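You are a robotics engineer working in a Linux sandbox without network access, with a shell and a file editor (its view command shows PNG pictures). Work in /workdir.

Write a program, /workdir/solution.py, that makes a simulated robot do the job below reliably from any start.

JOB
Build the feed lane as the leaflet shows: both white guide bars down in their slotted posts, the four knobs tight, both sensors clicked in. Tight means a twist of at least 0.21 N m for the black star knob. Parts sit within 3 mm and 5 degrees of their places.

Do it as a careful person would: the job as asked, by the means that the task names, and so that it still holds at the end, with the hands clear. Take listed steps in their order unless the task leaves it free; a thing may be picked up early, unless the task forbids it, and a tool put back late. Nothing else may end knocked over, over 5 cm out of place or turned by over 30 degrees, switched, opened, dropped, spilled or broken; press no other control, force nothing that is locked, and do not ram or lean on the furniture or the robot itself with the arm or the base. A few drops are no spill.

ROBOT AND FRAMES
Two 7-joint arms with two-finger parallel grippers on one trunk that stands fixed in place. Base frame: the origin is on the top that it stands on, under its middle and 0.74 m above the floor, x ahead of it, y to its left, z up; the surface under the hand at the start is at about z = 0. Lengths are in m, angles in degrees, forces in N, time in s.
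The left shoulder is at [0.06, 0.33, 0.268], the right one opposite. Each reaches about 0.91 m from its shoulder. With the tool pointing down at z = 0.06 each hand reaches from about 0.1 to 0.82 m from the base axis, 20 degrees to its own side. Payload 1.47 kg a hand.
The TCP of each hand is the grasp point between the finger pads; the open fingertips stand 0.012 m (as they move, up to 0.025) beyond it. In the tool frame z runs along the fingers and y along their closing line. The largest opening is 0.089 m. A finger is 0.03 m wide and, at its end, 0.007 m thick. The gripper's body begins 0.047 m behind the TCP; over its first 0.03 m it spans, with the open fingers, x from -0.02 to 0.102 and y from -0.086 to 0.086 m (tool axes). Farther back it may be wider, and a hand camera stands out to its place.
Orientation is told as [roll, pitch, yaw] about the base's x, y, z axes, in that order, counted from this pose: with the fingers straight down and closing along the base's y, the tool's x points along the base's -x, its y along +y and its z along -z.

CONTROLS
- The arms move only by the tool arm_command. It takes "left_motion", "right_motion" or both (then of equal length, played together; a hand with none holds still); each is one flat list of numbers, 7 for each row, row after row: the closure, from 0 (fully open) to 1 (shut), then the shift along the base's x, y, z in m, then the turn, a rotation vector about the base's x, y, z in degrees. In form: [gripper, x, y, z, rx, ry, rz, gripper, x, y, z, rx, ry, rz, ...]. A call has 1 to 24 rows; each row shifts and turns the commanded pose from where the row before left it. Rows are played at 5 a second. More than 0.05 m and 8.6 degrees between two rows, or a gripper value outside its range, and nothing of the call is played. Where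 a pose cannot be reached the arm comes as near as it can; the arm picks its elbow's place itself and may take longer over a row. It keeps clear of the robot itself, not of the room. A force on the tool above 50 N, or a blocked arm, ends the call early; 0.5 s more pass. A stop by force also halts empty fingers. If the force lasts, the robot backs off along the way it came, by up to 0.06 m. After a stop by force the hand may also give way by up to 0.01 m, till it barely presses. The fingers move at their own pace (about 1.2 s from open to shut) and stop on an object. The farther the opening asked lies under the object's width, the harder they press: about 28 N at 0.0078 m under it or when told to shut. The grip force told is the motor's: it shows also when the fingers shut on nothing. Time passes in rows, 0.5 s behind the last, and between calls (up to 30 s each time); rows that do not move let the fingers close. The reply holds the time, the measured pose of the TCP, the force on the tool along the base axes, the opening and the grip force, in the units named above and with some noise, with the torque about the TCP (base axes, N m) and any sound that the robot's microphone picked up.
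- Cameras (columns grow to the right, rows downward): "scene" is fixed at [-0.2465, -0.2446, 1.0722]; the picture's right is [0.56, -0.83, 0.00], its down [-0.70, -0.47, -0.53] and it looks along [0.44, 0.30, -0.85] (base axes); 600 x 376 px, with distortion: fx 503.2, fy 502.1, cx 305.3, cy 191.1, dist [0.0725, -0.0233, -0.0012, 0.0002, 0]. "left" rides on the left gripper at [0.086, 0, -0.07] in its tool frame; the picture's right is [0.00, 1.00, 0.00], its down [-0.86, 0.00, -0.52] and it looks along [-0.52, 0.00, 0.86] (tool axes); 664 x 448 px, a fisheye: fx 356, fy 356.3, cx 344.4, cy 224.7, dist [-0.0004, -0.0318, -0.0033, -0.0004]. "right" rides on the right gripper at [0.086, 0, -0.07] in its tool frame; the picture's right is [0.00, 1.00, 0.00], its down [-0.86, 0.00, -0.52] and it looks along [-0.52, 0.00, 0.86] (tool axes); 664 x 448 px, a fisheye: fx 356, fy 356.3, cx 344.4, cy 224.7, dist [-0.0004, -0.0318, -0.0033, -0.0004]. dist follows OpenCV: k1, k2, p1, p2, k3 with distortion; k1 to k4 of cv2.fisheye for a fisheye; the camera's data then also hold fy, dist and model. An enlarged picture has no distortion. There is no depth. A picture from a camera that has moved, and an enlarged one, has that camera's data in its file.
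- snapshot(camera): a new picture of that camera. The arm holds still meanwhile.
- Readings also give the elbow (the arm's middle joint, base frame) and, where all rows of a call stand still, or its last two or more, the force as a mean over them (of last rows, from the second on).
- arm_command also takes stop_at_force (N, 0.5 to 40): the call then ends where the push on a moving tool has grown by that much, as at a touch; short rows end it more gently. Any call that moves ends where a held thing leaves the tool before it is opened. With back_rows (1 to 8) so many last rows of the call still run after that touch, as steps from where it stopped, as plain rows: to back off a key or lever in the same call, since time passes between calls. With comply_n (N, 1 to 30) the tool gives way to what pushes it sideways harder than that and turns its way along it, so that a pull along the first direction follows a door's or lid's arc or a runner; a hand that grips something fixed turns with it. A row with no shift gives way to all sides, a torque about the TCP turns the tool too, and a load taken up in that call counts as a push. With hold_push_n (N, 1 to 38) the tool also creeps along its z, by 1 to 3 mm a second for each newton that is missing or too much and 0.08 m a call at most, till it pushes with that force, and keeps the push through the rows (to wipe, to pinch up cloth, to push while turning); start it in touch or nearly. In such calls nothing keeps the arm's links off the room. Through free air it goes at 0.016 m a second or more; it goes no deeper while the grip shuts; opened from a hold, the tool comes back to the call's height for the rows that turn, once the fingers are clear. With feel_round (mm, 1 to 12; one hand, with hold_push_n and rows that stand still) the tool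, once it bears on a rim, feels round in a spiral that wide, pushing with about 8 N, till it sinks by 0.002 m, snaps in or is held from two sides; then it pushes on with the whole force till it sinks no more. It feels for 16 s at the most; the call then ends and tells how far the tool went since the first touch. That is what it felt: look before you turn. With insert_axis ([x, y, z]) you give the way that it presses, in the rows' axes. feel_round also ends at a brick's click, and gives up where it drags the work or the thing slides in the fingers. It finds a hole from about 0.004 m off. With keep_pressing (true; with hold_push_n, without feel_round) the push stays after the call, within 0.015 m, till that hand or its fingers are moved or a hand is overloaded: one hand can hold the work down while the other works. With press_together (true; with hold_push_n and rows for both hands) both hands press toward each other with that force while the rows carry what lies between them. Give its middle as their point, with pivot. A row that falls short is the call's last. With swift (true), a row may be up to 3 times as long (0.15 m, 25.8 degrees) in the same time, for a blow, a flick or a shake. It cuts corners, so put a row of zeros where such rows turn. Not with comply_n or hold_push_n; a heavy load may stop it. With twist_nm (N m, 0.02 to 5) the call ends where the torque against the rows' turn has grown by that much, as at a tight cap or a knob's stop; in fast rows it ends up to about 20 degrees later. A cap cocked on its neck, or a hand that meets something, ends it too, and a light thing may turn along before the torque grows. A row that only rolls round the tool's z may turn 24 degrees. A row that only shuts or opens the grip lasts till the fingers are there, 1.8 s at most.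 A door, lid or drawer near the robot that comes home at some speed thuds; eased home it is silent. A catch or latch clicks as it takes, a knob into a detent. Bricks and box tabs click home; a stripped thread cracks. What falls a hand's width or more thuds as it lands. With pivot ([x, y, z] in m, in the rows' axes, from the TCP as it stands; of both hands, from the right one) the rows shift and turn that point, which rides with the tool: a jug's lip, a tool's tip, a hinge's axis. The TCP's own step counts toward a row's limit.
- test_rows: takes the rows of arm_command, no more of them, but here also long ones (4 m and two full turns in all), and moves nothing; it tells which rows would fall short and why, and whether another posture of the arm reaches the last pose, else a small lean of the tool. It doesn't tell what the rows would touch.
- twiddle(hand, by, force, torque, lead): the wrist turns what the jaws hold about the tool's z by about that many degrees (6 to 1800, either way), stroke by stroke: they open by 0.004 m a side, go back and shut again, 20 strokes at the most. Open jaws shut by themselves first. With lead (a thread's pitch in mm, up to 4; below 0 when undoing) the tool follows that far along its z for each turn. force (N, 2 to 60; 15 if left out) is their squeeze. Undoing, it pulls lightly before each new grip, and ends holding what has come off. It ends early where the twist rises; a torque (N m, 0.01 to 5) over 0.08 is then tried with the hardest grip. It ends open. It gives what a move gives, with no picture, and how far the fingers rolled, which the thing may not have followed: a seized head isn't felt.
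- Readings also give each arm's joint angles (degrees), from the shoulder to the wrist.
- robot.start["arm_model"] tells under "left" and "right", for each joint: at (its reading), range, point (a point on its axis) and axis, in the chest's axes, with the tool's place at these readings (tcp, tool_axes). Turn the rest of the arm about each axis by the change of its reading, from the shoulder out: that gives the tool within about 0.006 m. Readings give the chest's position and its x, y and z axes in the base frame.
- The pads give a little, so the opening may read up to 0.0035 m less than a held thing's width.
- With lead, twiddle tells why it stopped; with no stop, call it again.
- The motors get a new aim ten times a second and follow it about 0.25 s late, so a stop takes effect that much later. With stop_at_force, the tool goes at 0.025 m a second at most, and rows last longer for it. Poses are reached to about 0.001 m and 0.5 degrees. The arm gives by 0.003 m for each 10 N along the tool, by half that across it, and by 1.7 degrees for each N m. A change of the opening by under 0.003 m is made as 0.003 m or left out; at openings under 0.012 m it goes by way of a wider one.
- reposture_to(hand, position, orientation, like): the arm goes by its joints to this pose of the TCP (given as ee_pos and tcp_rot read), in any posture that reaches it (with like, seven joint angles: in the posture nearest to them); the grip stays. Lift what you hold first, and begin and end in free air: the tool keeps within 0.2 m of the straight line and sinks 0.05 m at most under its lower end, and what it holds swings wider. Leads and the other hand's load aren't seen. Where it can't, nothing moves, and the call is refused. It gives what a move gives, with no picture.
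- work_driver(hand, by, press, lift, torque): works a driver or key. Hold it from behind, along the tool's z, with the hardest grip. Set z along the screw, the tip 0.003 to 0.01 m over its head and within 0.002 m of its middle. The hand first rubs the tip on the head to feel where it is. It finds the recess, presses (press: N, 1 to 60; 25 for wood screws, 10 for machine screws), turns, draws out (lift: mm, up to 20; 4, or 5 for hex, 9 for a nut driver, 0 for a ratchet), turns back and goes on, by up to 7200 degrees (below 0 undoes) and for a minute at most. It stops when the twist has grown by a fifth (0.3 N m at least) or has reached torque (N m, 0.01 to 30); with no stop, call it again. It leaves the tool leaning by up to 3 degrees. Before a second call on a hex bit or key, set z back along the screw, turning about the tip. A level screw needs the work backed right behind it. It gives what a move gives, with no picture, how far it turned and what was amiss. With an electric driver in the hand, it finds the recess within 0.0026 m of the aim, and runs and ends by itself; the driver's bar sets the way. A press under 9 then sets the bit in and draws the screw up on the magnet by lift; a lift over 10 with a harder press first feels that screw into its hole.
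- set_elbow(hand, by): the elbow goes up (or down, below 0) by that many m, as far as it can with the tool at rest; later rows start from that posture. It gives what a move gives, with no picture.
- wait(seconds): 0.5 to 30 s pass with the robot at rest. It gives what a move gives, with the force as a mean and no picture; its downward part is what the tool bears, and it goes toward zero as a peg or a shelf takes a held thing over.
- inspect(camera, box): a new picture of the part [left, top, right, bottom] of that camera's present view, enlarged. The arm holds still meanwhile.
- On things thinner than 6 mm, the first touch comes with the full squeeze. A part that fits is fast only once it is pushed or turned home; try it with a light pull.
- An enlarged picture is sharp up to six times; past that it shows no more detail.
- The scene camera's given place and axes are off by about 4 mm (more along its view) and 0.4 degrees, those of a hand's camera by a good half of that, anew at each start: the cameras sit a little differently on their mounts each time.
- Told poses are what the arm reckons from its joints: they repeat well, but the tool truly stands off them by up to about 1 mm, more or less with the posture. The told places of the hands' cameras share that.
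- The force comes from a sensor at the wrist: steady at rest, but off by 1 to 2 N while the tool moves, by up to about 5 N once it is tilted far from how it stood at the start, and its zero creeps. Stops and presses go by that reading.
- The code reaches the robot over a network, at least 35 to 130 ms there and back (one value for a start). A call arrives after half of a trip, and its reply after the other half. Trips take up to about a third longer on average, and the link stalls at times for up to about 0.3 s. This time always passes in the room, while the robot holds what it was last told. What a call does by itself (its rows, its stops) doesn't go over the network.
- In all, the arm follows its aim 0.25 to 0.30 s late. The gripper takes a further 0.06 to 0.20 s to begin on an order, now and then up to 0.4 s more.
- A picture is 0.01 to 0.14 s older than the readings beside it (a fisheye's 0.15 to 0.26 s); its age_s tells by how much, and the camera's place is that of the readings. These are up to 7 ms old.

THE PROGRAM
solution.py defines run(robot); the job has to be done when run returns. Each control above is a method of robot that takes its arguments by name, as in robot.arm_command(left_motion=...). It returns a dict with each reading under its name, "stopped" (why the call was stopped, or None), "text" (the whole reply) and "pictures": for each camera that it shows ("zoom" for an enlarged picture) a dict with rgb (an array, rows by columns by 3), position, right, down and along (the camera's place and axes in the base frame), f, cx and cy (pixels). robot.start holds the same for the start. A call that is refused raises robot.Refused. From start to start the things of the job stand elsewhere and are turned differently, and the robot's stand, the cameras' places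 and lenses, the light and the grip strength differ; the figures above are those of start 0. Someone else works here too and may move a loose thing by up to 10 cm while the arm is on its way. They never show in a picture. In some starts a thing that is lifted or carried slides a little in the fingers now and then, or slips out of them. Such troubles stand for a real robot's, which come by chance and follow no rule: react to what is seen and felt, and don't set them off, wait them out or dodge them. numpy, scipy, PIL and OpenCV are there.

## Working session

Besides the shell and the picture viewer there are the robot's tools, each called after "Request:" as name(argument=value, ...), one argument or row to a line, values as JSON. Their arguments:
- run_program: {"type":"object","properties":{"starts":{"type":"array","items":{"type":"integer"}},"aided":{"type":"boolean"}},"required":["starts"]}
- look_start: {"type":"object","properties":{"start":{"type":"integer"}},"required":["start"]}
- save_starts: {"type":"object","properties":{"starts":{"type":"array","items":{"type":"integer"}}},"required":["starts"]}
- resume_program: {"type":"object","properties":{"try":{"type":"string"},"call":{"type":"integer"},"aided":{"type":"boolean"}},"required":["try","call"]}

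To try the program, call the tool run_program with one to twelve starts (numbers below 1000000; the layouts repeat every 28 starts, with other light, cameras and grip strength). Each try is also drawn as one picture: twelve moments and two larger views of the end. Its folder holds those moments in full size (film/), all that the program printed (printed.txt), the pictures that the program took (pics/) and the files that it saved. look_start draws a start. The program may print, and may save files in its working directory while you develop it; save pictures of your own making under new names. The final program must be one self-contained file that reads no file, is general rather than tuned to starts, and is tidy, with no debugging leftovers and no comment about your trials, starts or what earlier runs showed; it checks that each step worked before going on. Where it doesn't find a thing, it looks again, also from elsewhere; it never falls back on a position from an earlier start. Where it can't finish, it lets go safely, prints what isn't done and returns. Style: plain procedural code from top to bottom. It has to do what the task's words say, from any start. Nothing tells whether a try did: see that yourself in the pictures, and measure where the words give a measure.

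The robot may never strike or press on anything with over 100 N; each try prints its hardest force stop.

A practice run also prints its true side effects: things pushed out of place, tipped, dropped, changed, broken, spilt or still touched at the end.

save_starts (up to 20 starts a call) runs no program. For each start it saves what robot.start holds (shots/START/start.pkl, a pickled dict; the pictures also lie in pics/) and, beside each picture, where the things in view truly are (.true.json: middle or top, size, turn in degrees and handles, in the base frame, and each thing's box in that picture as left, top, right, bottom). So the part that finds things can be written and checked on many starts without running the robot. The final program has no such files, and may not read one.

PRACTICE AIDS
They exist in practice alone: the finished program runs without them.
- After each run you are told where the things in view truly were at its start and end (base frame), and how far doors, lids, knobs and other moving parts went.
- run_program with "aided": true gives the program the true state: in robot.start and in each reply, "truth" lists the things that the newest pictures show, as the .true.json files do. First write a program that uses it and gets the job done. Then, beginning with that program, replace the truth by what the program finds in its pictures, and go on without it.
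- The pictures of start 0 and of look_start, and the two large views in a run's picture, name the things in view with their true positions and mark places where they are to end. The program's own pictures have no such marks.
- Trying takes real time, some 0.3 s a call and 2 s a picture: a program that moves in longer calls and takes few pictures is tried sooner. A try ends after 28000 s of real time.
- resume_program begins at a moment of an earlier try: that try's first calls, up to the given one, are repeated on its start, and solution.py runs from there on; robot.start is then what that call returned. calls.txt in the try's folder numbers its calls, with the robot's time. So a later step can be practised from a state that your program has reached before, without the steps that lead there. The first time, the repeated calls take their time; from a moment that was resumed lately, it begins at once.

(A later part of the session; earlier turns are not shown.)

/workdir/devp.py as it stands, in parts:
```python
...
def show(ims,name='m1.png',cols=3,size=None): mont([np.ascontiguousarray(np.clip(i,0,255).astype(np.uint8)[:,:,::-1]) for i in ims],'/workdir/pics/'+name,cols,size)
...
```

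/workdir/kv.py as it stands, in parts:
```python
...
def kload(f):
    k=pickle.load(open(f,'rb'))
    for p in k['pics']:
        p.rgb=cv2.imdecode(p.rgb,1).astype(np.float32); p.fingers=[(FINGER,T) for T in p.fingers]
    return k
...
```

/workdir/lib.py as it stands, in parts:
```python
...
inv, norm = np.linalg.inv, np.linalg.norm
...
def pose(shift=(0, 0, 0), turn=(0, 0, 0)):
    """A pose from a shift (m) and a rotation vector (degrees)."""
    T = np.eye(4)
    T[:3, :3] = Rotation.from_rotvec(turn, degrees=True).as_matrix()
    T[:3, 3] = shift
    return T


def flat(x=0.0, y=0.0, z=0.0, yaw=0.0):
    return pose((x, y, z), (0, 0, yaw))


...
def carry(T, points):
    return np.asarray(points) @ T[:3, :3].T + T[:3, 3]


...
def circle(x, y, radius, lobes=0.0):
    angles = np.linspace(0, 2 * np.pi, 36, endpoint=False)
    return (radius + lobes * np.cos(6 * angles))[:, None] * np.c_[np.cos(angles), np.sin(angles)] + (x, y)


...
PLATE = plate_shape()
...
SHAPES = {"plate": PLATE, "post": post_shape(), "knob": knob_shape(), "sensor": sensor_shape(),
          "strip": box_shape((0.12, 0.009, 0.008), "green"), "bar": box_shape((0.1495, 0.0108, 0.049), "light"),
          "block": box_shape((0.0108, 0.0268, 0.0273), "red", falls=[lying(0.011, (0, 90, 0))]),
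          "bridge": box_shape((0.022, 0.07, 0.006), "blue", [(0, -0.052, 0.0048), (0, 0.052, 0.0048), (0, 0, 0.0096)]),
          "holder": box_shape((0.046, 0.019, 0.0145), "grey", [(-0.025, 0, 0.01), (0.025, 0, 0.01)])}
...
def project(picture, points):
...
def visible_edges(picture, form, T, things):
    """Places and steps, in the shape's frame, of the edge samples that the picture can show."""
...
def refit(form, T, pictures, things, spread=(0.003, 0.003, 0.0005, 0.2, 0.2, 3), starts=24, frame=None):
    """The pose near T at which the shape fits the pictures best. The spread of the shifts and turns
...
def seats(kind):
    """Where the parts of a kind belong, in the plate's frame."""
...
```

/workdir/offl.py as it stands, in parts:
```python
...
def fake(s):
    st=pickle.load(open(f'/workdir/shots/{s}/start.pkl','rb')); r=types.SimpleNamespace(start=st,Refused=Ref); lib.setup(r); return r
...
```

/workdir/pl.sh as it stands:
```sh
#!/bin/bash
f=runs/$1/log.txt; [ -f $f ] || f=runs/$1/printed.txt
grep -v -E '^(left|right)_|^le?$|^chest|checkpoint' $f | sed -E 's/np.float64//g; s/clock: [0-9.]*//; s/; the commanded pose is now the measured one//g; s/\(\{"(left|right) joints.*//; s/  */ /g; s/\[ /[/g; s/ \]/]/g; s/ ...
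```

```bash
cd /workdir; for r in runs/031_* runs/032_*; do b=$(basename $r); [ -d $r ] || continue; echo "$b: $(./pl.sh $b | grep -E ' seat block' | head -2 | cut -d' ' -f5-)"; done; for r in runs/030_*; do b=$(basename $r); [ -d $r ] || continue; echo "$b: $(./pl.sh $b | grep -E ' seat block' | head -2 | cut -d' ' -f5-)"; done; cat kv.py; cat src/d_models.py | head -120
```

```text
031_start46: [.515 -.317 .249] [-.1 .088 .055] .516 [.055 .069 .124]
031_start54: 
031_start65: [.248 .425 .356] [.089 .005 -.311] .532 [.054 .073 .122]
031_start97: [.523 .036 .305] [-.05 .067 -.269] .54 [.057 .072 .124]
032_start100: [.95 -.92 2.19] [-.341 -.154 -.053] .463 [.061 .073 .161]
032_start101: [.145 -.179 .155] [-.092 .088 -.224] .562 [.055 .07 .124]
032_start102: 
032_start103: [.368 -.033 .194] [-.38 .048 -.142] .548 [.053 .073 .124]
032_start104: [.334 -.299 .558] [-.018 -.56 .133] .479 [.053 .08 .15]
032_start105: [-.281 -.568 .116] [-.044 .024 -.107] .503 [.054 .069 .123]
032_start112: [.88 -.42 2.18] [-.245 .216 .155] .453 [.053 .074 .154]
[.46 -.18 1.84] [-.408 -.015 -.077] .433 [.06 .075 .175]
032_start114: [.62 -.04 2.72] [-.087 -.012 .072] .449 [.053 .072 .18]
032_start116: 
032_start118: [.75 -.26 1.94] [-.191 .199 -.196] .47 [.052 .071 .162]
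032_start120: 
032_start122: [.562 -.397 1.457] [.073 -.522 .409] .448 [.066 .079 .156]
[.023 -.478 1.196] [-.12 .2 .099] .472 [.076 .072 .157]
030_start33: [.842 -.71 1.237] [-.17 -.659 -.098] .584 [.243 .07 .422]
030_start42: [.136 -.221 .179] [-.899 -.138 .331] .667 [.083 .224 .178]
030_start46: [-3.3 .14 3.49] [-1.42 -2.36 .23] .569 [.266 .079 .433]
[-1.15 .39 2.38] [.012 -.237 -.048] .761 [.411 .085 .605]
030_start48: [.77 .01 3.39] [.085 .363 -.309] .674 [.222 .065 .509]
[.77 -.26 3.36] [.115 .462 -.046] .652 [.228 .063 .561]
030_start50: [.488 -.221 .664] [-.268 -.2 -.216] .615 [.243 .071 .429]
030_start52: [.543 -.348 -.952] [-.188 -.014 .106] .603 [.121 .096 .522]
030_start54: [.59 -.82 1.93] [-.168 -.281 .009] .592 [.238 .07 .417]
030_start64: [.408 -.216 1.386] [.302 .054 .021] .595 [.386 .421 .534]
030_start65: [.525 .199 .625] [-.292 -.337 -.368] .621 [.228 .07 .417]
030_start72: [-.176 -.27 .434] [.116 -.117 -.248] .618 [.224 .068 .412]
030_start84: [.78 .11 3.59] [.126 .19 -.225] .664 [.222 .062 .538]
[.314 -.303 .421] [-.4 -.288 -.34] .594 [.245 .072 .437]
030_start97: [.084 .369 .623] [.074 .142 .093] .645 [.233 .068 .413]
from devp import *
import glob, sys
def kload(f):
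    k=pickle.load(open(f,'rb'))
    for p in k['pics']:
        p.rgb=cv2.imdecode(p.rgb,1).astype(np.float32); p.fingers=[(FINGER,T) for T in p.fingers]
    return k
def kthings(k,skip=None): return [(PLATE,k['plate'])]+[(SHAPES[p['kind']],p['pose']) for p in k['parts'] if not (skip and p['held'])]
def kview(run,n,which=-1,scale=1,gain=1.3):
    fs=sorted(glob.glob(f'runs/{run}/k_{n:04d}_*.pkl')); ks=[kload(f) for f in fs]; p=ks[0]['pics'][which]
    things=[(SHAPES[q['kind']],q['pose']) for q in ks[-1]['parts'] if norm(q['pose'][:3,3]-ks[0]['T'][:3,3])>0.02 or len(ks)>1 and not q['held']]
    im=cv2.resize(np.clip(p.rgb*gain,0,255).astype(np.uint8),None,fx=scale,fy=scale,interpolation=cv2.INTER_CUBIC)
    for k in ks:
        th=things+[(SHAPES[j['kind']],j['T']) for j in ks if j is not k]
        pts,_=visible_edges(p,SHAPES[k['kind']],k['T'],th)
        for u,v in (project(p,carry(k['T'],pts))+0.5)*scale-0.5: cv2.circle(im,(int(round(u*16)),int(round(v*16))),10,(0,255,255) if k['kind']=='plate' else (255,0,255),-1,cv2.LINE_AA,4)
    cv2.putText(im,f'{run} {n} {ks[0]["tag"]}',(5,20),0,0.6,(255,255,0),1)
    return im
if __name__=='__main__':
    fake(0); ims=[]
    for a in sys.argv[2:]:
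        n,w=(a.split(':')+['-1'])[:2]; ims.append(kview(sys.argv[1],int(n),int(w)))
    print([i.shape for i in ims]); show(ims,'m1.png',int(os.environ.get('COLS',3)))


# ------------------------------------------------------------------ the things' shapes

def rectangle(x, y, half_x, half_y):
    return np.array([(-1, -1), (1, -1), (1, 1), (-1, 1)]) * (half_x, half_y) + (x, y)


def circle(x, y, radius, lobes=0.0):
    angles = np.linspace(0, 2 * np.pi, 36, endpoint=False)
    return (radius + lobes * np.cos(6 * angles))[:, None] * np.c_[np.cos(angles), np.sin(angles)] + (x, y)


def edge(a, b):
    """Samples along an edge: place, step to the next sample, and a normal that stays zero
    for an edge which is seen from every side."""
    count = int(norm(np.subtract(b, a)) / 0.00203) + 1
    step = np.subtract(b, a) / count
    return np.c_[a + (np.arange(count)[:, None] + 0.5) * step, np.tile(step, (count, 1)), np.zeros((count, 3))]


def rim(outline, z):
    return np.vstack([edge((*a, z), (*b, z)) for a, b in zip(outline, np.roll(outline, -1, axis=0))])


def uprights(outline, low, high):
    return np.vstack([edge((*corner, low), (*corner, high)) for corner in outline])


def flanks(x, y, radius, low, high):
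    """The two lines that outline a cylinder; they are moved out to its sides for each view."""
    lines = [edge((x, y, low), (x, y, high)) for _ in range(2)]
    lines[0][:, 6], lines[1][:, 6] = radius, -radius
    return np.vstack(lines)


def prism(outline, low, high):
    """A convex solid as planes (normal, offset), slightly shrunk so as not to hide its own edges."""
    normals = unit((np.roll(outline, -1, axis=0) - outline) @ [[0, -1], [1, 0]])
    planes = np.c_[normals, np.zeros(len(outline)), (normals * outline).sum(axis=1)]
    return np.vstack([planes, (0, 0, 1, high), (0, 0, -1, -low)]) - (0, 0, 0, 0.0001)


def cuboid(half):
    outline = rectangle(0, 0, *half[:2])
    return [rim(outline, half[2]), rim(outline, -half[2]), uprights(outline, -half[2], half[2])], \
           [prism(outline, -half[2], half[2])]


def shape(half, colour, edges, solids, rests=None, falls=(), spins=None):
    """`rests` are the poses in which it lies about, `falls` those in which it may also land; a round thing
    has `spins`, the turns about its z that are worth trying."""
    edges = np.vstack(edges)
    return SimpleNamespace(half=np.array(half), colour=colour, edges=edges, solids=solids, spins=spins,
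                           rests=rests or [flat(z=half[2])], falls=list(falls), span=norm(edges[:, :3], axis=1).max() + 0.015)


def lying(height, turn):
    return pose((0, 0, height), turn)


PLATE_TOP, POCKET_FLOOR, BAR_TOP, STUD_TOP = 0.016, 0.011, 0.114, 0.145
CORNERS = rectangle(0, 0, 1, 1)
STUDS = CORNERS * (0.052, 0.166)


def plate_shape():
    outlines = [rectangle(*c, 0.0178, 0.0208) for c in CORNERS * (0.052, 0.159)]
    outlines += [rectangle(x, 0, 0.0098, 0.1208) for x in (-0.02, 0.02)]
    outlines += [rectangle(0, -0.165, 0.0278, 0.0118), rectangle(0, 0, 0.0819, 0.1999)]
    edges = [rim(o, PLATE_TOP) for o in outlines] + [rim(circle(*c, 0.0047), 0.0189) for c in CORNERS * (0.073, 0.191)]
    for c in STUDS:
        edges += [rim(circle(*c, 0.003), STUD_TOP), flanks(*c, 0.004, 0.127, STUD_TOP - 0.001)]
    solids = [prism(circle(*c, 0.0039)[::3], 0, STUD_TOP - 0.001) for c in STUDS] + [prism(outlines[-1], 0, PLATE_TOP)]
    return shape((0.082, 0.2, PLATE_TOP), "dark", edges, solids, rests=[flat()])


def post_shape(side=0.0132, back=0.0075):
    outline = np.array([(-0.02, -0.017), (0.02, -0.017), (0.02, -side), (back, -side), (back, side), (0.02, side),
                        (0.02, 0.017), (-0.02, 0.017)])
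    edges = [rim(o, z) for o in (outline, circle(-0.007, 0, 0.0048)) for z in (-0.0525, 0.0525)]
    walls = [rectangle((back - 0.02) / 2, 0, (back + 0.02) / 2, 0.017)]
    walls += [rectangle(0, s * (0.017 + side) / 2, 0.02, (0.017 - side) / 2) for s in (-1, 1)]
    return shape((0.02, 0.017, 0.0525), "light", edges + [uprights(outline, -0.0525, 0.0525)],
                 [prism(o, -0.0525, 0.0525) for o in walls],
                 falls=[lying(0.02, (0, 90, 0)), lying(0.02, (0, -90, 0)), lying(0.017, (90, 0, 0))])


def knob_shape(hub=0.0103):
    edges = [rim(circle(0, 0, 0.01385, 0.0008), 0.012), rim(circle(0, 0, 0.005)[::6], 0.012)]
    edges += [rim(circle(0, 0, 0.0157, 0.0008), z) for z in (0.0098, -0.0027)] + [flanks(0, 0, 0.0162, -0.0027, 0.0098)]
    edges += [rim(circle(0, 0, r), -0.012) for r in (hub, 0.0045)] + [flanks(0, 0, hub, -0.012, -0.005)]
    solids = [prism(circle(0, 0, 0.0162)[::6], -0.0027, 0.0098), prism(circle(0, 0, 0.0146)[::6], -0.0027, 0.012),
              prism(circle(0, 0, hub)[::2], -0.012, 0)]
    return shape((0.0155, 0.0155, 0.012), "dark", edges, solids, spins=(0, 20, 40),
                 falls=[lying(0.014, (90, 0, 0)), lying(0.0143, (65, 0, 0)), lying(0.012, (180, 0, 0))])


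def sensor_shape():
    steps = ((0.009, -0.0262, -0.003), (0.013, -0.003, 0.002), (0.0105, 0.002, 0.0262))
    edges = [e for r, low, high in steps[1:]        # the stem mirrors its surroundings and shows no true edges
             for e in (rim(circle(0, 0, r), low), rim(circle(0, 0, r), high), flanks(0, 0, r, low, high))]
    return shape((0.013, 0.013, 0.027), "orange", edges, [prism(circle(0, 0, r)[::2], low, high) for r, low, high in steps],
                 rests=[flat(z=0.027), lying(0.013, (0, 90, 0))], spins=(0,))


def box_shape(half, colour, holes=(), falls=()):
    """A box, with holes (x, y, radius) that go through it from the top."""
    edges, solids = cuboid(half)
    return shape(half, colour, edges + [rim(circle(*h), z) for h in holes for z in (-half[2], half[2])], solids, falls=falls)


PLATE = plate_shape()
LEAFLET = box_shape((0.07, 0.222, 0.158), None)
FINGER = box_shape((0.017, 0.007, 0.031), None)
SHAPES = {"plate": PLATE, "post": post_shape(), "knob": knob_shape(), "sensor": sensor_shape(),
          "strip": box_shape((0.12, 0.009, 0.008), "green"), "bar": box_shape((0.1495, 0.0108, 0.049), "light"),
          "block": box_shape((0.0108, 0.0268, 0.0273), "red", falls=[lying(0.011, (0, 90, 0))]),
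          "bridge": box_shape((0.022, 0.07, 0.006), "blue", [(0, -0.052, 0.0048), (0, 0.052, 0.0048), (0, 0, 0.0096)]),
          "holder": box_shape((0.046, 0.019, 0.0145), "grey", [(-0.025, 0, 0.01), (0.025, 0, 0.01)])}
```

```bash
cd /workdir; ls runs/032_start112 | grep after | head -5; ls runs/032_start101 | grep after | head -4; cat > t90.py <<'E'
from kv import *
fake(0)
ims=[]
for run,idx in (('032_start112',2),('032_start101',1),('032_start114',2)):
    f=sorted(glob.glob(f'runs/{run}/k_*_after.pkl'))[idx]; k=kload(f); print(f,k['kind'],len(k['pics']), k['T'][:3,3])
    for p in (k['pics'][1],k['pics'][3]):
        im=np.clip(p.rgb*1.3,0,255).astype(np.uint8).copy()
        th=[(SHAPES[q['kind']],q['pose']) for q in k['parts'] if q['kind']!='block']+[(PLATE,k['plate'])]
        pts,_=visible_edges(p,SHAPES['block'],k['T'],th)
        for u,v in project(p,carry(k['T'],pts)): cv2.circle(im,(int(round(u*16)),int(round(v*16))),10,(0,255,255),-1,cv2.LINE_AA,4)
        ims.append(im)
print([i.shape for i in ims]); show(ims,'m1.png',2)
E
OMP_NUM_THREADS=1 python3 t90.py
```

```text
k_0165_after.pkl
k_0200_after.pkl
k_0364_after.pkl
k_0412_after.pkl
k_0460_after.pkl
k_0114_after.pkl
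k_0611_after.pkl
k_0831_after.pkl
k_0865_after.pkl
runs/032_start112/k_0364_after.pkl block 4 [0.236 0.034 0.04 ]
runs/032_start101/k_0611_after.pkl block 4 [ 0.286 -0.116  0.038]
runs/032_start114/k_0312_after.pkl block 4 [ 0.236 -0.365  0.041]
[(664, 664, 3), (664, 664, 3), (664, 664, 3), (664, 664, 3), (664, 664, 3), (664, 664, 3)]
```

View /workdir/pics/m1.png

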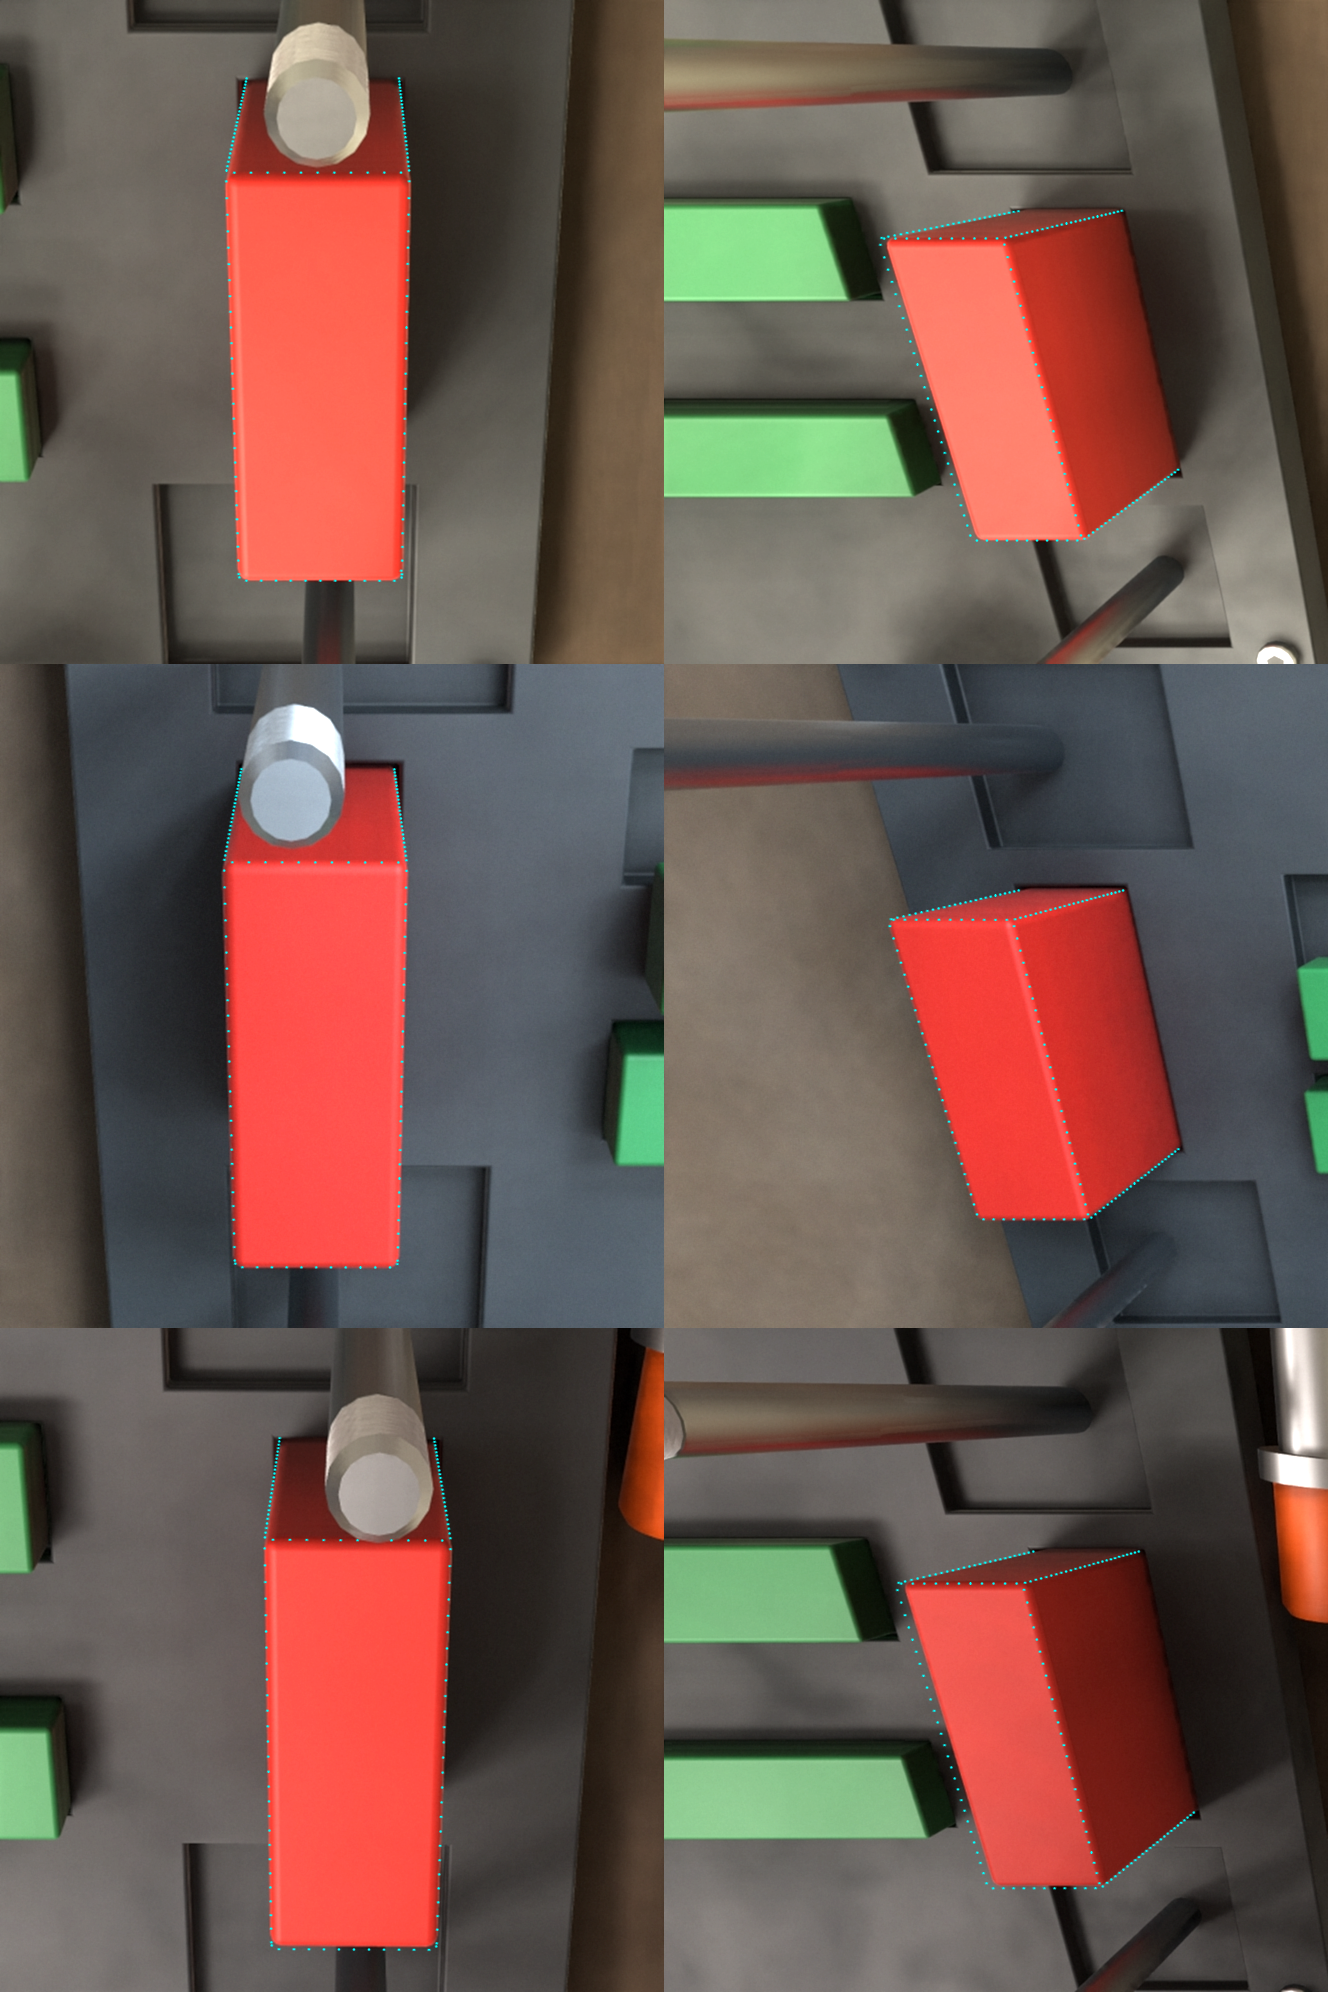

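```bash
cd /workdir; cat src/e_see.py; ./pl.sh 032_start112 | awk -F'[][ ]' '$2>=330 && $2<=366'
```

```text
# ------------------------------------------------------------------ pictures

def camera_pose(hand, data):
    """The camera's pose; its place is reckoned from the TCP, so that seeing and moving share one frame."""
    T = np.eye(4)
    T[:3] = np.array([data["right"], data["down"], data["along"], carry(tcp(hand), cell.camera_place[hand])]).T
    return T @ cell.mount[hand]


def read_picture(hand, data):
    """A hand camera's picture, with the camera's corrected pose and what of the robot is in the way."""
    gap = finger_gap(hand)
    return SimpleNamespace(
        hand=hand, rgb=np.asarray(data["rgb"], np.float32), pose=camera_pose(hand, data), tool=tcp(hand),
        f=np.array([data["f"], data.get("fy", data["f"])]), middle=np.array([data["cx"], data["cy"]]),
        fisheye=data.get("dist"), spheres=np.vstack([cell.mast] + [present_spheres(h, False)[0] for h in HANDS]),
        fingers=[(FINGER, tcp(hand) @ pose((0, side * (gap / 2 + 0.006), tip_reach(gap) - 0.029))) for side in (-1, 1)],
        slopes=None, colours=None)


def snapshot(hand):
    return read_picture(hand, cell.robot.snapshot(camera=hand)["pictures"][hand])


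def lens_at(hand, tool):
    """The hand's camera as it would stand with the tool at that pose."""
    lens = cell.lens[hand]
    return SimpleNamespace(**{**vars(lens), "pose": tool @ inv(lens.tool) @ lens.pose})


def enlargement(hand, points):
    """An enlarged picture that covers the points."""
    height, width = cell.lens[hand].rgb.shape[:2]
    pixels = np.clip(project(lens_at(hand, tcp(hand)), points), 0, (width, height))
    size = np.clip(np.ptp(pixels, axis=0).max() + 20, 120, height)
    corner = np.clip((pixels.min(axis=0) + pixels.max(axis=0) - size) / 2, 0, (width - size, height - size))
    box = [int(v) for v in (*corner, *(corner + size))]
    return read_picture(hand, cell.robot.inspect(camera=hand, box=box)["pictures"]["zoom"])


def project(picture, points):
    local = (np.asarray(points) - picture.pose[:3, 3]) @ picture.pose[:3, :3]
    if picture.fisheye is None:
        return local[..., :2] / np.maximum(local[..., 2:], 1e-3) * picture.f + picture.middle
    off = norm(local[..., :2], axis=-1, keepdims=True) + 1e-12
    angle = np.arctan2(off, local[..., 2:])
    bent = np.where(angle < 1.2, angle * np.polyval([*picture.fisheye[::-1], 1], angle ** 2), 9)
    return local[..., :2] / off * bent * picture.f + picture.middle


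def sample(image, pixels):
    """The image at pixels (rows x columns x 2); zero outside it."""
    return cv2.remap(image, np.clip(pixels, -9, 9999).astype(np.float32), None, cv2.INTER_LINEAR)


def behind_solid(points, eye, planes):
    """Which points a convex solid hides from the eye."""
    here, there = points @ planes[:, :3].T - planes[:, 3], planes[:, :3] @ eye - planes[:, 3]
    crossing = here / np.where(here == there, 1e-12, here - there)
    enter = np.where(here > 0, np.where(there > 0, 9, crossing), 0).max(axis=1)
    return enter < np.where((here <= 0) & (there > 0), crossing, 1).min(axis=1)


def behind_spheres(points, eye, spheres):
    spheres = spheres[norm(spheres[:, :3] - eye, axis=1) > spheres[:, 3] + 0.014]
    rays, toward = points - eye, spheres[:, :3] - eye
    along = np.clip(unit(rays) @ toward.T, 0, norm(rays, axis=1, keepdims=True))
    return ((toward ** 2).sum(axis=1) - 2 * along * (unit(rays) @ toward.T) + along ** 2 < spheres[:, 3] ** 2).any(axis=1)


def hidden(points, eye, things):
    """Which points the things, each a (shape, pose), hide from the eye."""
    mask = np.zeros(len(points), bool)
    for form, T in things:
        near = norm(np.cross(unit(points - eye), T[:3, 3] - eye), axis=1) < form.span
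        for planes in form.solids if near.any() else ():
            mask[near] |= behind_solid(carry(inv(T), points[near]), carry(inv(T), eye), planes)
    return mask


def visible_edges(picture, form, T, things):
    """Places and steps, in the shape's frame, of the edge samples that the picture can show."""
    eye = picture.pose[:3, 3]
    points, steps, radii = form.edges[:, :3], form.edges[:, 3:6], form.edges[:, 6:7]
    points = points + radii * unit(np.cross(steps, carry(inv(T), eye) - points))
    pixels = project(picture, carry(T, points))
    keep = ((pixels > 4) & (pixels < np.array(picture.rgb.shape[1::-1]) - 5)).all(axis=1)
    placed = carry(T, points[keep])
    keep[keep] = ~(behind_spheres(placed, eye, picture.spheres) |
                   hidden(placed, eye, [(form, T), *things, *picture.fingers]))
    return points[keep], steps[keep]


def edge_candidates(picture, pixels, normals, reach):
    """Offsets (pixels) and strengths of the clearest brightness or colour steps across each sample."""
    if picture.slopes is None:
        smooth = cv2.GaussianBlur(picture.rgb, (0, 0), 1.0)
        picture.slopes = [cv2.Sobel(smooth, -1, *d, scale=1 / 8) for d in ((1, 0), (0, 1))] + [smooth.mean(axis=2)]
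    offsets = np.arange(-reach, reach + 1.0)
    gx, gy, level = (sample(image, pixels[:, None] + offsets[:, None] * normals[:, None]) for image in picture.slopes)
    nx, ny = normals[:, None, None, 0], normals[:, None, None, 1]
    across, along = norm(gx * nx + gy * ny, axis=2), norm(gy * nx - gx * ny, axis=2)
    before, here, after = across[:, :-2], across[:, 1:-1], across[:, 2:]
    contrast = (np.maximum(across - along - 0.5, 0) / (level + 25))[:, 1:-1] * (here > before) * (here >= after)
    where = offsets[1:-1] + np.clip((before - after) / np.minimum(2 * (before - 2 * here + after), -1e-6), -1, 1)
    best = np.argsort(-contrast, axis=1)[:, :4]
    contrast = np.take_along_axis(contrast, best, axis=1)
    return np.take_along_axis(where, best, axis=1), contrast / (contrast + 0.03)


def measure(form, pictures, place, values, spread, reach, things):
    """For each visible edge sample: how it moves with the values, where steps lie near it (both
    in m), their strengths, the sample's weight and the size of a pixel there."""
    rows = []
    for picture in pictures:
        T = place(values)
        points, steps = visible_edges(picture, form, T, things)
        if not len(points):
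            continue
        pixels = project(picture, carry(T, points))
        tangents = project(picture, carry(T, points + steps)) - pixels
        normals = unit(tangents) @ [[0, 1], [-1, 0]]
        grain = norm(carry(T, points) - picture.pose[:3, 3], axis=1) / picture.f[0]
        moves = [((project(picture, carry(place(values + d), points)) - pixels) * normals).sum(axis=1)
                 for d in 0.01 * np.diag(spread)]
        where, strength = edge_candidates(picture, pixels, normals, int(min(reach / np.median(grain), 70)) + 4)
        rows.append((100 * np.transpose(moves) * grain[:, None], where * grain[:, None], strength,
                     np.minimum(norm(tangents, axis=1) / 5, 1), grain))
    return [np.concatenate(column) for column in zip(*rows)]


def fit_edges(form, pictures, place, spread, reach, things=(), starts=24):
    """Fits values, expected near zero within `spread`, so that the shape at place(values)
    lies on the edges in the pictures. Gives the pose; the support, which is the share of its visible edges that is
    borne out (edges that alone fix a value count more); that share among the edges that fix each value; how much
    edge is borne out in all; and how doubtful each value remains."""
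    spread = np.array(spread, float)
    values, support = np.zeros(len(spread)), 0.0
    for reach, starts in ((reach, starts), (reach / 4, 1), (0.0005, 1)):
        seen = measure(form, pictures, place, values, spread, reach, things)
        if not seen or seen[3].sum() < 4:
            return SimpleNamespace(pose=place(values), support=0.0, shares=0 * spread, evidence=0.0, doubt=spread)
        moves, where, strength, weight, grain = seen
        finest = np.maximum(0.7 * grain, 0.00015)
        trust = weight * min(0.3, 60 / weight.sum())
        guesses = cell.rng.normal(size=(starts, len(spread))) * (np.arange(starts) > 0)[:, None]
        for widths in np.geomspace(reach / 4 / (1 + 2 * (np.arange(starts) % 3)), 0.0001, 10):
            width = np.maximum(widths[:, None], finest)[..., None]
            misses = where - (guesses @ moves.T)[..., None]
            match = strength * np.exp(-0.5 * (misses / width) ** 2)
            share = match / (match.sum(axis=2, keepdims=True) + 0.25) * trust[:, None] / width ** 2
            stiffness = (moves.T * share.sum(axis=2)[:, None]) @ moves + np.eye(len(spread))
            pull = (share * misses).sum(axis=2) @ moves - guesses - values / spread
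            guesses = guesses + np.linalg.solve(stiffness, pull[..., None])[..., 0]
        full = (moves.T * trust / finest ** 2) @ moves + np.eye(len(spread))
        leverage = weight * ((moves @ inv(full)) * moves).sum(axis=1) / finest ** 2
        supports = match.max(axis=2) @ (weight / weight.sum() + leverage / leverage.sum()) / 2
        best = np.argmax(supports - 0.002 * ((guesses + values / spread) ** 2).sum(axis=1))
        values, support = values + guesses[best] * spread, supports[best]
    fixing = moves.T ** 2 * trust / finest ** 2
    shares = (fixing @ match[best].max(axis=1) + 1) / (fixing.sum(axis=1) + 1)
    return SimpleNamespace(pose=place(values), support=support, shares=shares, evidence=match[best].max(axis=1) @ weight,
                           doubt=spread * np.sqrt(np.diag(inv(stiffness[best]))))
[332 440s] askew block 4 3 [.385 .11 .027] [-.004 -.005 1.] .771
[332 440s] sure block [.385 .11 .027] [-.005 .004 1.] .771
[332 440s] plan block left [.385 .11 .027] 0 .295 .0
[337 450s] locate block [.388 -.545 .074] [-.015 -.017 -.664] .779 [.812 .759] [.198 .38 .886]
[339 452s] locate block [-.615 -.016 1.122] [.044 .218 .456] .592 [.601 .586] [.055 .118 .246]
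[343 459s] grip 22.0 [-.208 .119 .4] [.3 .32 -.11]
[344 459s] locate block [.765 .372 -.295] [-.108 .19 -1.172] .559 [.604 .469] [.133 .245 .314]
[351 466s] in hand [-.247 -.285 .25] [-.394 -.305 -.099] [.593 .59] [.553 .66 .712]
[351 466s] base [-.268 .609 .353] [-.04 .081 -.075] .621 [.106 .072 .173]
[353 470s] sank .327 [.4 .2 -.2]
[354 471s] pressed 5 [.1 1.52 4.14] 
[354 471s] at [.413 -.623 .127]
[364 479s] base [-.114 .053 -.396] [.003 -.052 -.092] .573 [.135 .047 .313]
[364 479s] base [-.317 .155 -.707] [-.076 .001 -.104] .53 [.084 .135 .317]
[364 479s] seat block [.88 -.42 2.18] [-.245 .216 .155] .453 [.053 .074 .154]
[364 479s] Trouble: the block is not on its seat.
```

```bash
cd /workdir; cat > t91.py <<'E'
from kv import *
fake(0)
for run,idx in (('032_start112',2),('032_start101',1),('032_start114',2),('032_start100',2),('032_start118',2)):
    f=sorted(glob.glob(f'runs/{run}/k_*_after.pkl'))[idx]; k=kload(f); print(f,k['kind'],len(k['pics']))
    th=[(SHAPES[q['kind']],q['pose']) for q in k['parts'] if q['kind']!='block']+[(PLATE,k['plate'])]
    goal=min((k['plate']@T for T in seats('block')),key=lambda T:norm(T[:3,3]-k['T'][:3,3]))
    if goal[:3,0]@k['T'][:3,0]<0: goal=goal@flat(yaw=180)
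    for name,pics in (('all',k['pics']),('top',k['pics'][:2]),('side',k['pics'][2:]),('zooms',k['pics'][1::2]),('wide',k['pics'][0::2]),('sidezoom',k['pics'][3:])):
      for st,sp in ((1,0.001),(60,0.003)):
        fit=refit(SHAPES['block'],goal,pics,th,(0.001,0.001,sp,1,1,0.5),st)
        print('  ',name,st,np.round((fit.pose[:3,3]-goal[:3,3])*1000,2),round(fit.support,3),round(fit.evidence,1),np.round(fit.shares,2))
E
OMP_NUM_THREADS=1 python3 t91.py
```

```text
runs/032_start112/k_0364_after.pkl block 4
   all 1 [ 0.87 -0.42  2.11] 0.452 176.8 [0.37 0.5  0.38 0.52 0.26 0.51]
   all 60 [ 0.88 -0.42  2.18] 0.453 176.2 [0.36 0.52 0.39 0.54 0.25 0.52]
   top 1 [ 0.58 -0.36  1.3 ] 0.564 89.2 [0.53 0.58 0.7  0.49 0.35 0.67]
   top 60 [ 0.1  -0.31 -0.16] 0.579 94.4 [0.71 0.54 0.78 0.47 0.62 0.56]
   side 1 [0.64 0.17 0.86] 0.502 104.4 [0.52 0.4  0.34 0.48 0.33 0.41]
   side 60 [0.63 0.16 0.92] 0.495 103.2 [0.51 0.41 0.35 0.49 0.31 0.4 ]
   zooms 1 [ 0.67 -0.41  0.71] 0.417 111.1 [0.3  0.49 0.47 0.38 0.25 0.44]
   zooms 60 [ 0.88 -0.43  2.29] 0.455 125.3 [0.35 0.53 0.36 0.55 0.23 0.53]
   wide 1 [0.85 0.33 0.49] 0.719 76.8 [0.63 0.82 0.83 0.85 0.74 0.83]
   wide 60 [0.88 0.31 0.61] 0.719 76.7 [0.63 0.82 0.81 0.85 0.74 0.83]
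   sidezoom 1 [0.62 0.2  0.82] 0.469 70.5 [0.53 0.37 0.31 0.43 0.32 0.37]
   sidezoom 60 [ 0.55 -0.01 -1.98] 0.482 70.7 [0.31 0.68 0.69 0.67 0.37 0.42]
runs/032_start101/k_0611_after.pkl block 4
   all 1 [ 0.15 -0.18  0.15] 0.562 207.1 [0.43 0.62 0.72 0.58 0.46 0.59]
   all 60 [ 0.14 -0.18  0.15] 0.562 207.2 [0.43 0.63 0.72 0.58 0.46 0.59]
   top 1 [ 0.06 -0.12  0.48] 0.645 105.5 [0.63 0.63 0.72 0.57 0.53 0.69]
   top 60 [ 0.02 -0.12  0.58] 0.637 105.1 [0.61 0.63 0.7  0.58 0.5  0.68]
   side 1 [ 0.3  -0.72 -0.27] 0.614 118.7 [0.52 0.72 0.71 0.69 0.46 0.54]
   side 60 [ 0.3  -0.73 -0.3 ] 0.615 118.8 [0.52 0.72 0.71 0.69 0.46 0.54]
   zooms 1 [ 0.16 -0.18  0.18] 0.568 149.1 [0.44 0.63 0.74 0.59 0.48 0.59]
   zooms 60 [ 0.16 -0.17  0.18] 0.566 148.6 [0.44 0.63 0.73 0.59 0.48 0.59]
   wide 1 [-0.46 -0.4   0.18] 0.701 75.7 [0.67 0.78 0.79 0.8  0.7  0.8 ]
   wide 60 [-0.47 -0.4   0.22] 0.703 75.8 [0.67 0.78 0.77 0.8  0.7  0.8 ]
   sidezoom 1 [ 0.3  -0.7  -0.25] 0.621 88.5 [0.52 0.72 0.72 0.69 0.47 0.53]
   sidezoom 60 [ 0.31 -0.71 -0.28] 0.622 88.7 [0.53 0.72 0.72 0.69 0.47 0.53]
runs/032_start114/k_0312_after.pkl block 4
   all 1 [ 0.62 -0.04  1.61] 0.4 158.3 [0.38 0.37 0.14 0.3  0.32 0.44]
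   all 60 [ 0.62 -0.03  2.73] 0.45 171.2 [0.34 0.54 0.28 0.58 0.37 0.52]
   top 1 [ 0.38 -0.03  1.19] 0.597 95.9 [0.68 0.61 0.75 0.53 0.58 0.67]
   top 60 [ 0.52 -0.03  1.47] 0.583 94.9 [0.65 0.61 0.72 0.55 0.56 0.65]
   side 1 [0.42 0.55 0.65] 0.525 109.3 [0.6  0.36 0.3  0.43 0.52 0.36]
   side 60 [0.43 0.53 0.66] 0.524 108.9 [0.61 0.36 0.29 0.42 0.51 0.36]
   zooms 1 [0.46 0.03 0.54] 0.459 119.9 [0.4  0.5  0.51 0.38 0.4  0.49]
   zooms 60 [ 0.6  -0.02  2.91] 0.468 127.4 [0.34 0.56 0.27 0.6  0.38 0.52]
   wide 1 [0.66 0.72 0.54] 0.685 73.8 [0.62 0.77 0.76 0.81 0.64 0.79]
   wide 60 [0.68 0.7  0.66] 0.687 74.0 [0.62 0.77 0.73 0.82 0.64 0.79]
   sidezoom 1 [0.42 0.54 0.72] 0.503 74.5 [0.61 0.35 0.27 0.41 0.51 0.35]
   sidezoom 60 [0.42 0.53 0.8 ] 0.505 74.7 [0.6  0.35 0.27 0.42 0.5  0.36]
runs/032_start100/k_0299_after.pkl block 4
   all 1 [ 0.95 -0.93  2.13] 0.458 182.9 [0.36 0.52 0.35 0.55 0.25 0.53]
   all 60 [ 0.95 -0.92  2.19] 0.463 182.5 [0.36 0.53 0.36 0.57 0.25 0.54]
   top 1 [ 0.48 -0.84  1.27] 0.619 99.0 [0.69 0.61 0.77 0.54 0.59 0.68]
   top 60 [ 0.63 -0.87  1.56] 0.612 99.1 [0.67 0.62 0.74 0.57 0.58 0.66]
   side 1 [ 0.51 -0.17  0.23] 0.487 101.9 [0.59 0.29 0.22 0.3  0.37 0.36]
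   side 60 [ 0.51 -0.2  -0.36] 0.487 101.2 [0.59 0.28 0.2  0.25 0.39 0.4 ]
   zooms 1 [ 0.55 -0.78  0.33] 0.426 111.8 [0.35 0.48 0.47 0.35 0.3  0.48]
   zooms 60 [ 0.94 -0.92  2.29] 0.452 126.6 [0.34 0.54 0.35 0.58 0.22 0.53]
   wide 1 [ 0.7  -0.15  0.32] 0.723 76.4 [0.65 0.81 0.82 0.84 0.73 0.81]
   wide 60 [ 0.72 -0.16  0.39] 0.725 76.5 [0.66 0.81 0.8  0.84 0.73 0.81]
   sidezoom 1 [ 0.52 -0.22 -0.24] 0.456 66.5 [0.6  0.26 0.18 0.24 0.38 0.39]
   sidezoom 60 [ 0.51 -0.21 -0.35] 0.459 66.7 [0.59 0.27 0.19 0.24 0.38 0.41]
runs/032_start118/k_0456_after.pkl block 4
   all 1 [ 0.75 -0.26  1.79] 0.462 174.3 [0.36 0.52 0.3  0.52 0.32 0.55]
   all 60 [ 0.75 -0.26  1.94] 0.47 175.1 [0.35 0.55 0.31 0.55 0.31 0.56]
   top 1 [ 0.76 -0.24  1.12] 0.614 95.3 [0.75 0.6  0.79 0.51 0.71 0.68]
   top 60 [ 0.85 -0.24  1.31] 0.606 95.0 [0.73 0.6  0.75 0.53 0.7  0.67]
   side 1 [0.48 0.38 0.29] 0.509 107.1 [0.55 0.38 0.32 0.45 0.37 0.39]
   side 60 [0.48 0.37 0.29] 0.5 106.0 [0.53 0.38 0.32 0.46 0.34 0.39]
   zooms 1 [ 0.6  -0.35  0.43] 0.474 125.6 [0.43 0.48 0.46 0.36 0.37 0.48]
   zooms 60 [ 0.71 -0.26  2.22] 0.486 130.4 [0.33 0.59 0.32 0.6  0.31 0.58]
   wide 1 [0.72 0.36 0.09] 0.712 78.1 [0.71 0.78 0.82 0.83 0.76 0.8 ]
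   wide 60 [0.72 0.35 0.11] 0.713 78.1 [0.71 0.78 0.8  0.83 0.76 0.8 ]
   sidezoom 1 [0.48 0.38 0.42] 0.484 71.7 [0.54 0.38 0.31 0.45 0.34 0.39]
   sidezoom 60 [0.48 0.39 0.5 ] 0.49 72.4 [0.54 0.39 0.31 0.45 0.36 0.4 ]
```

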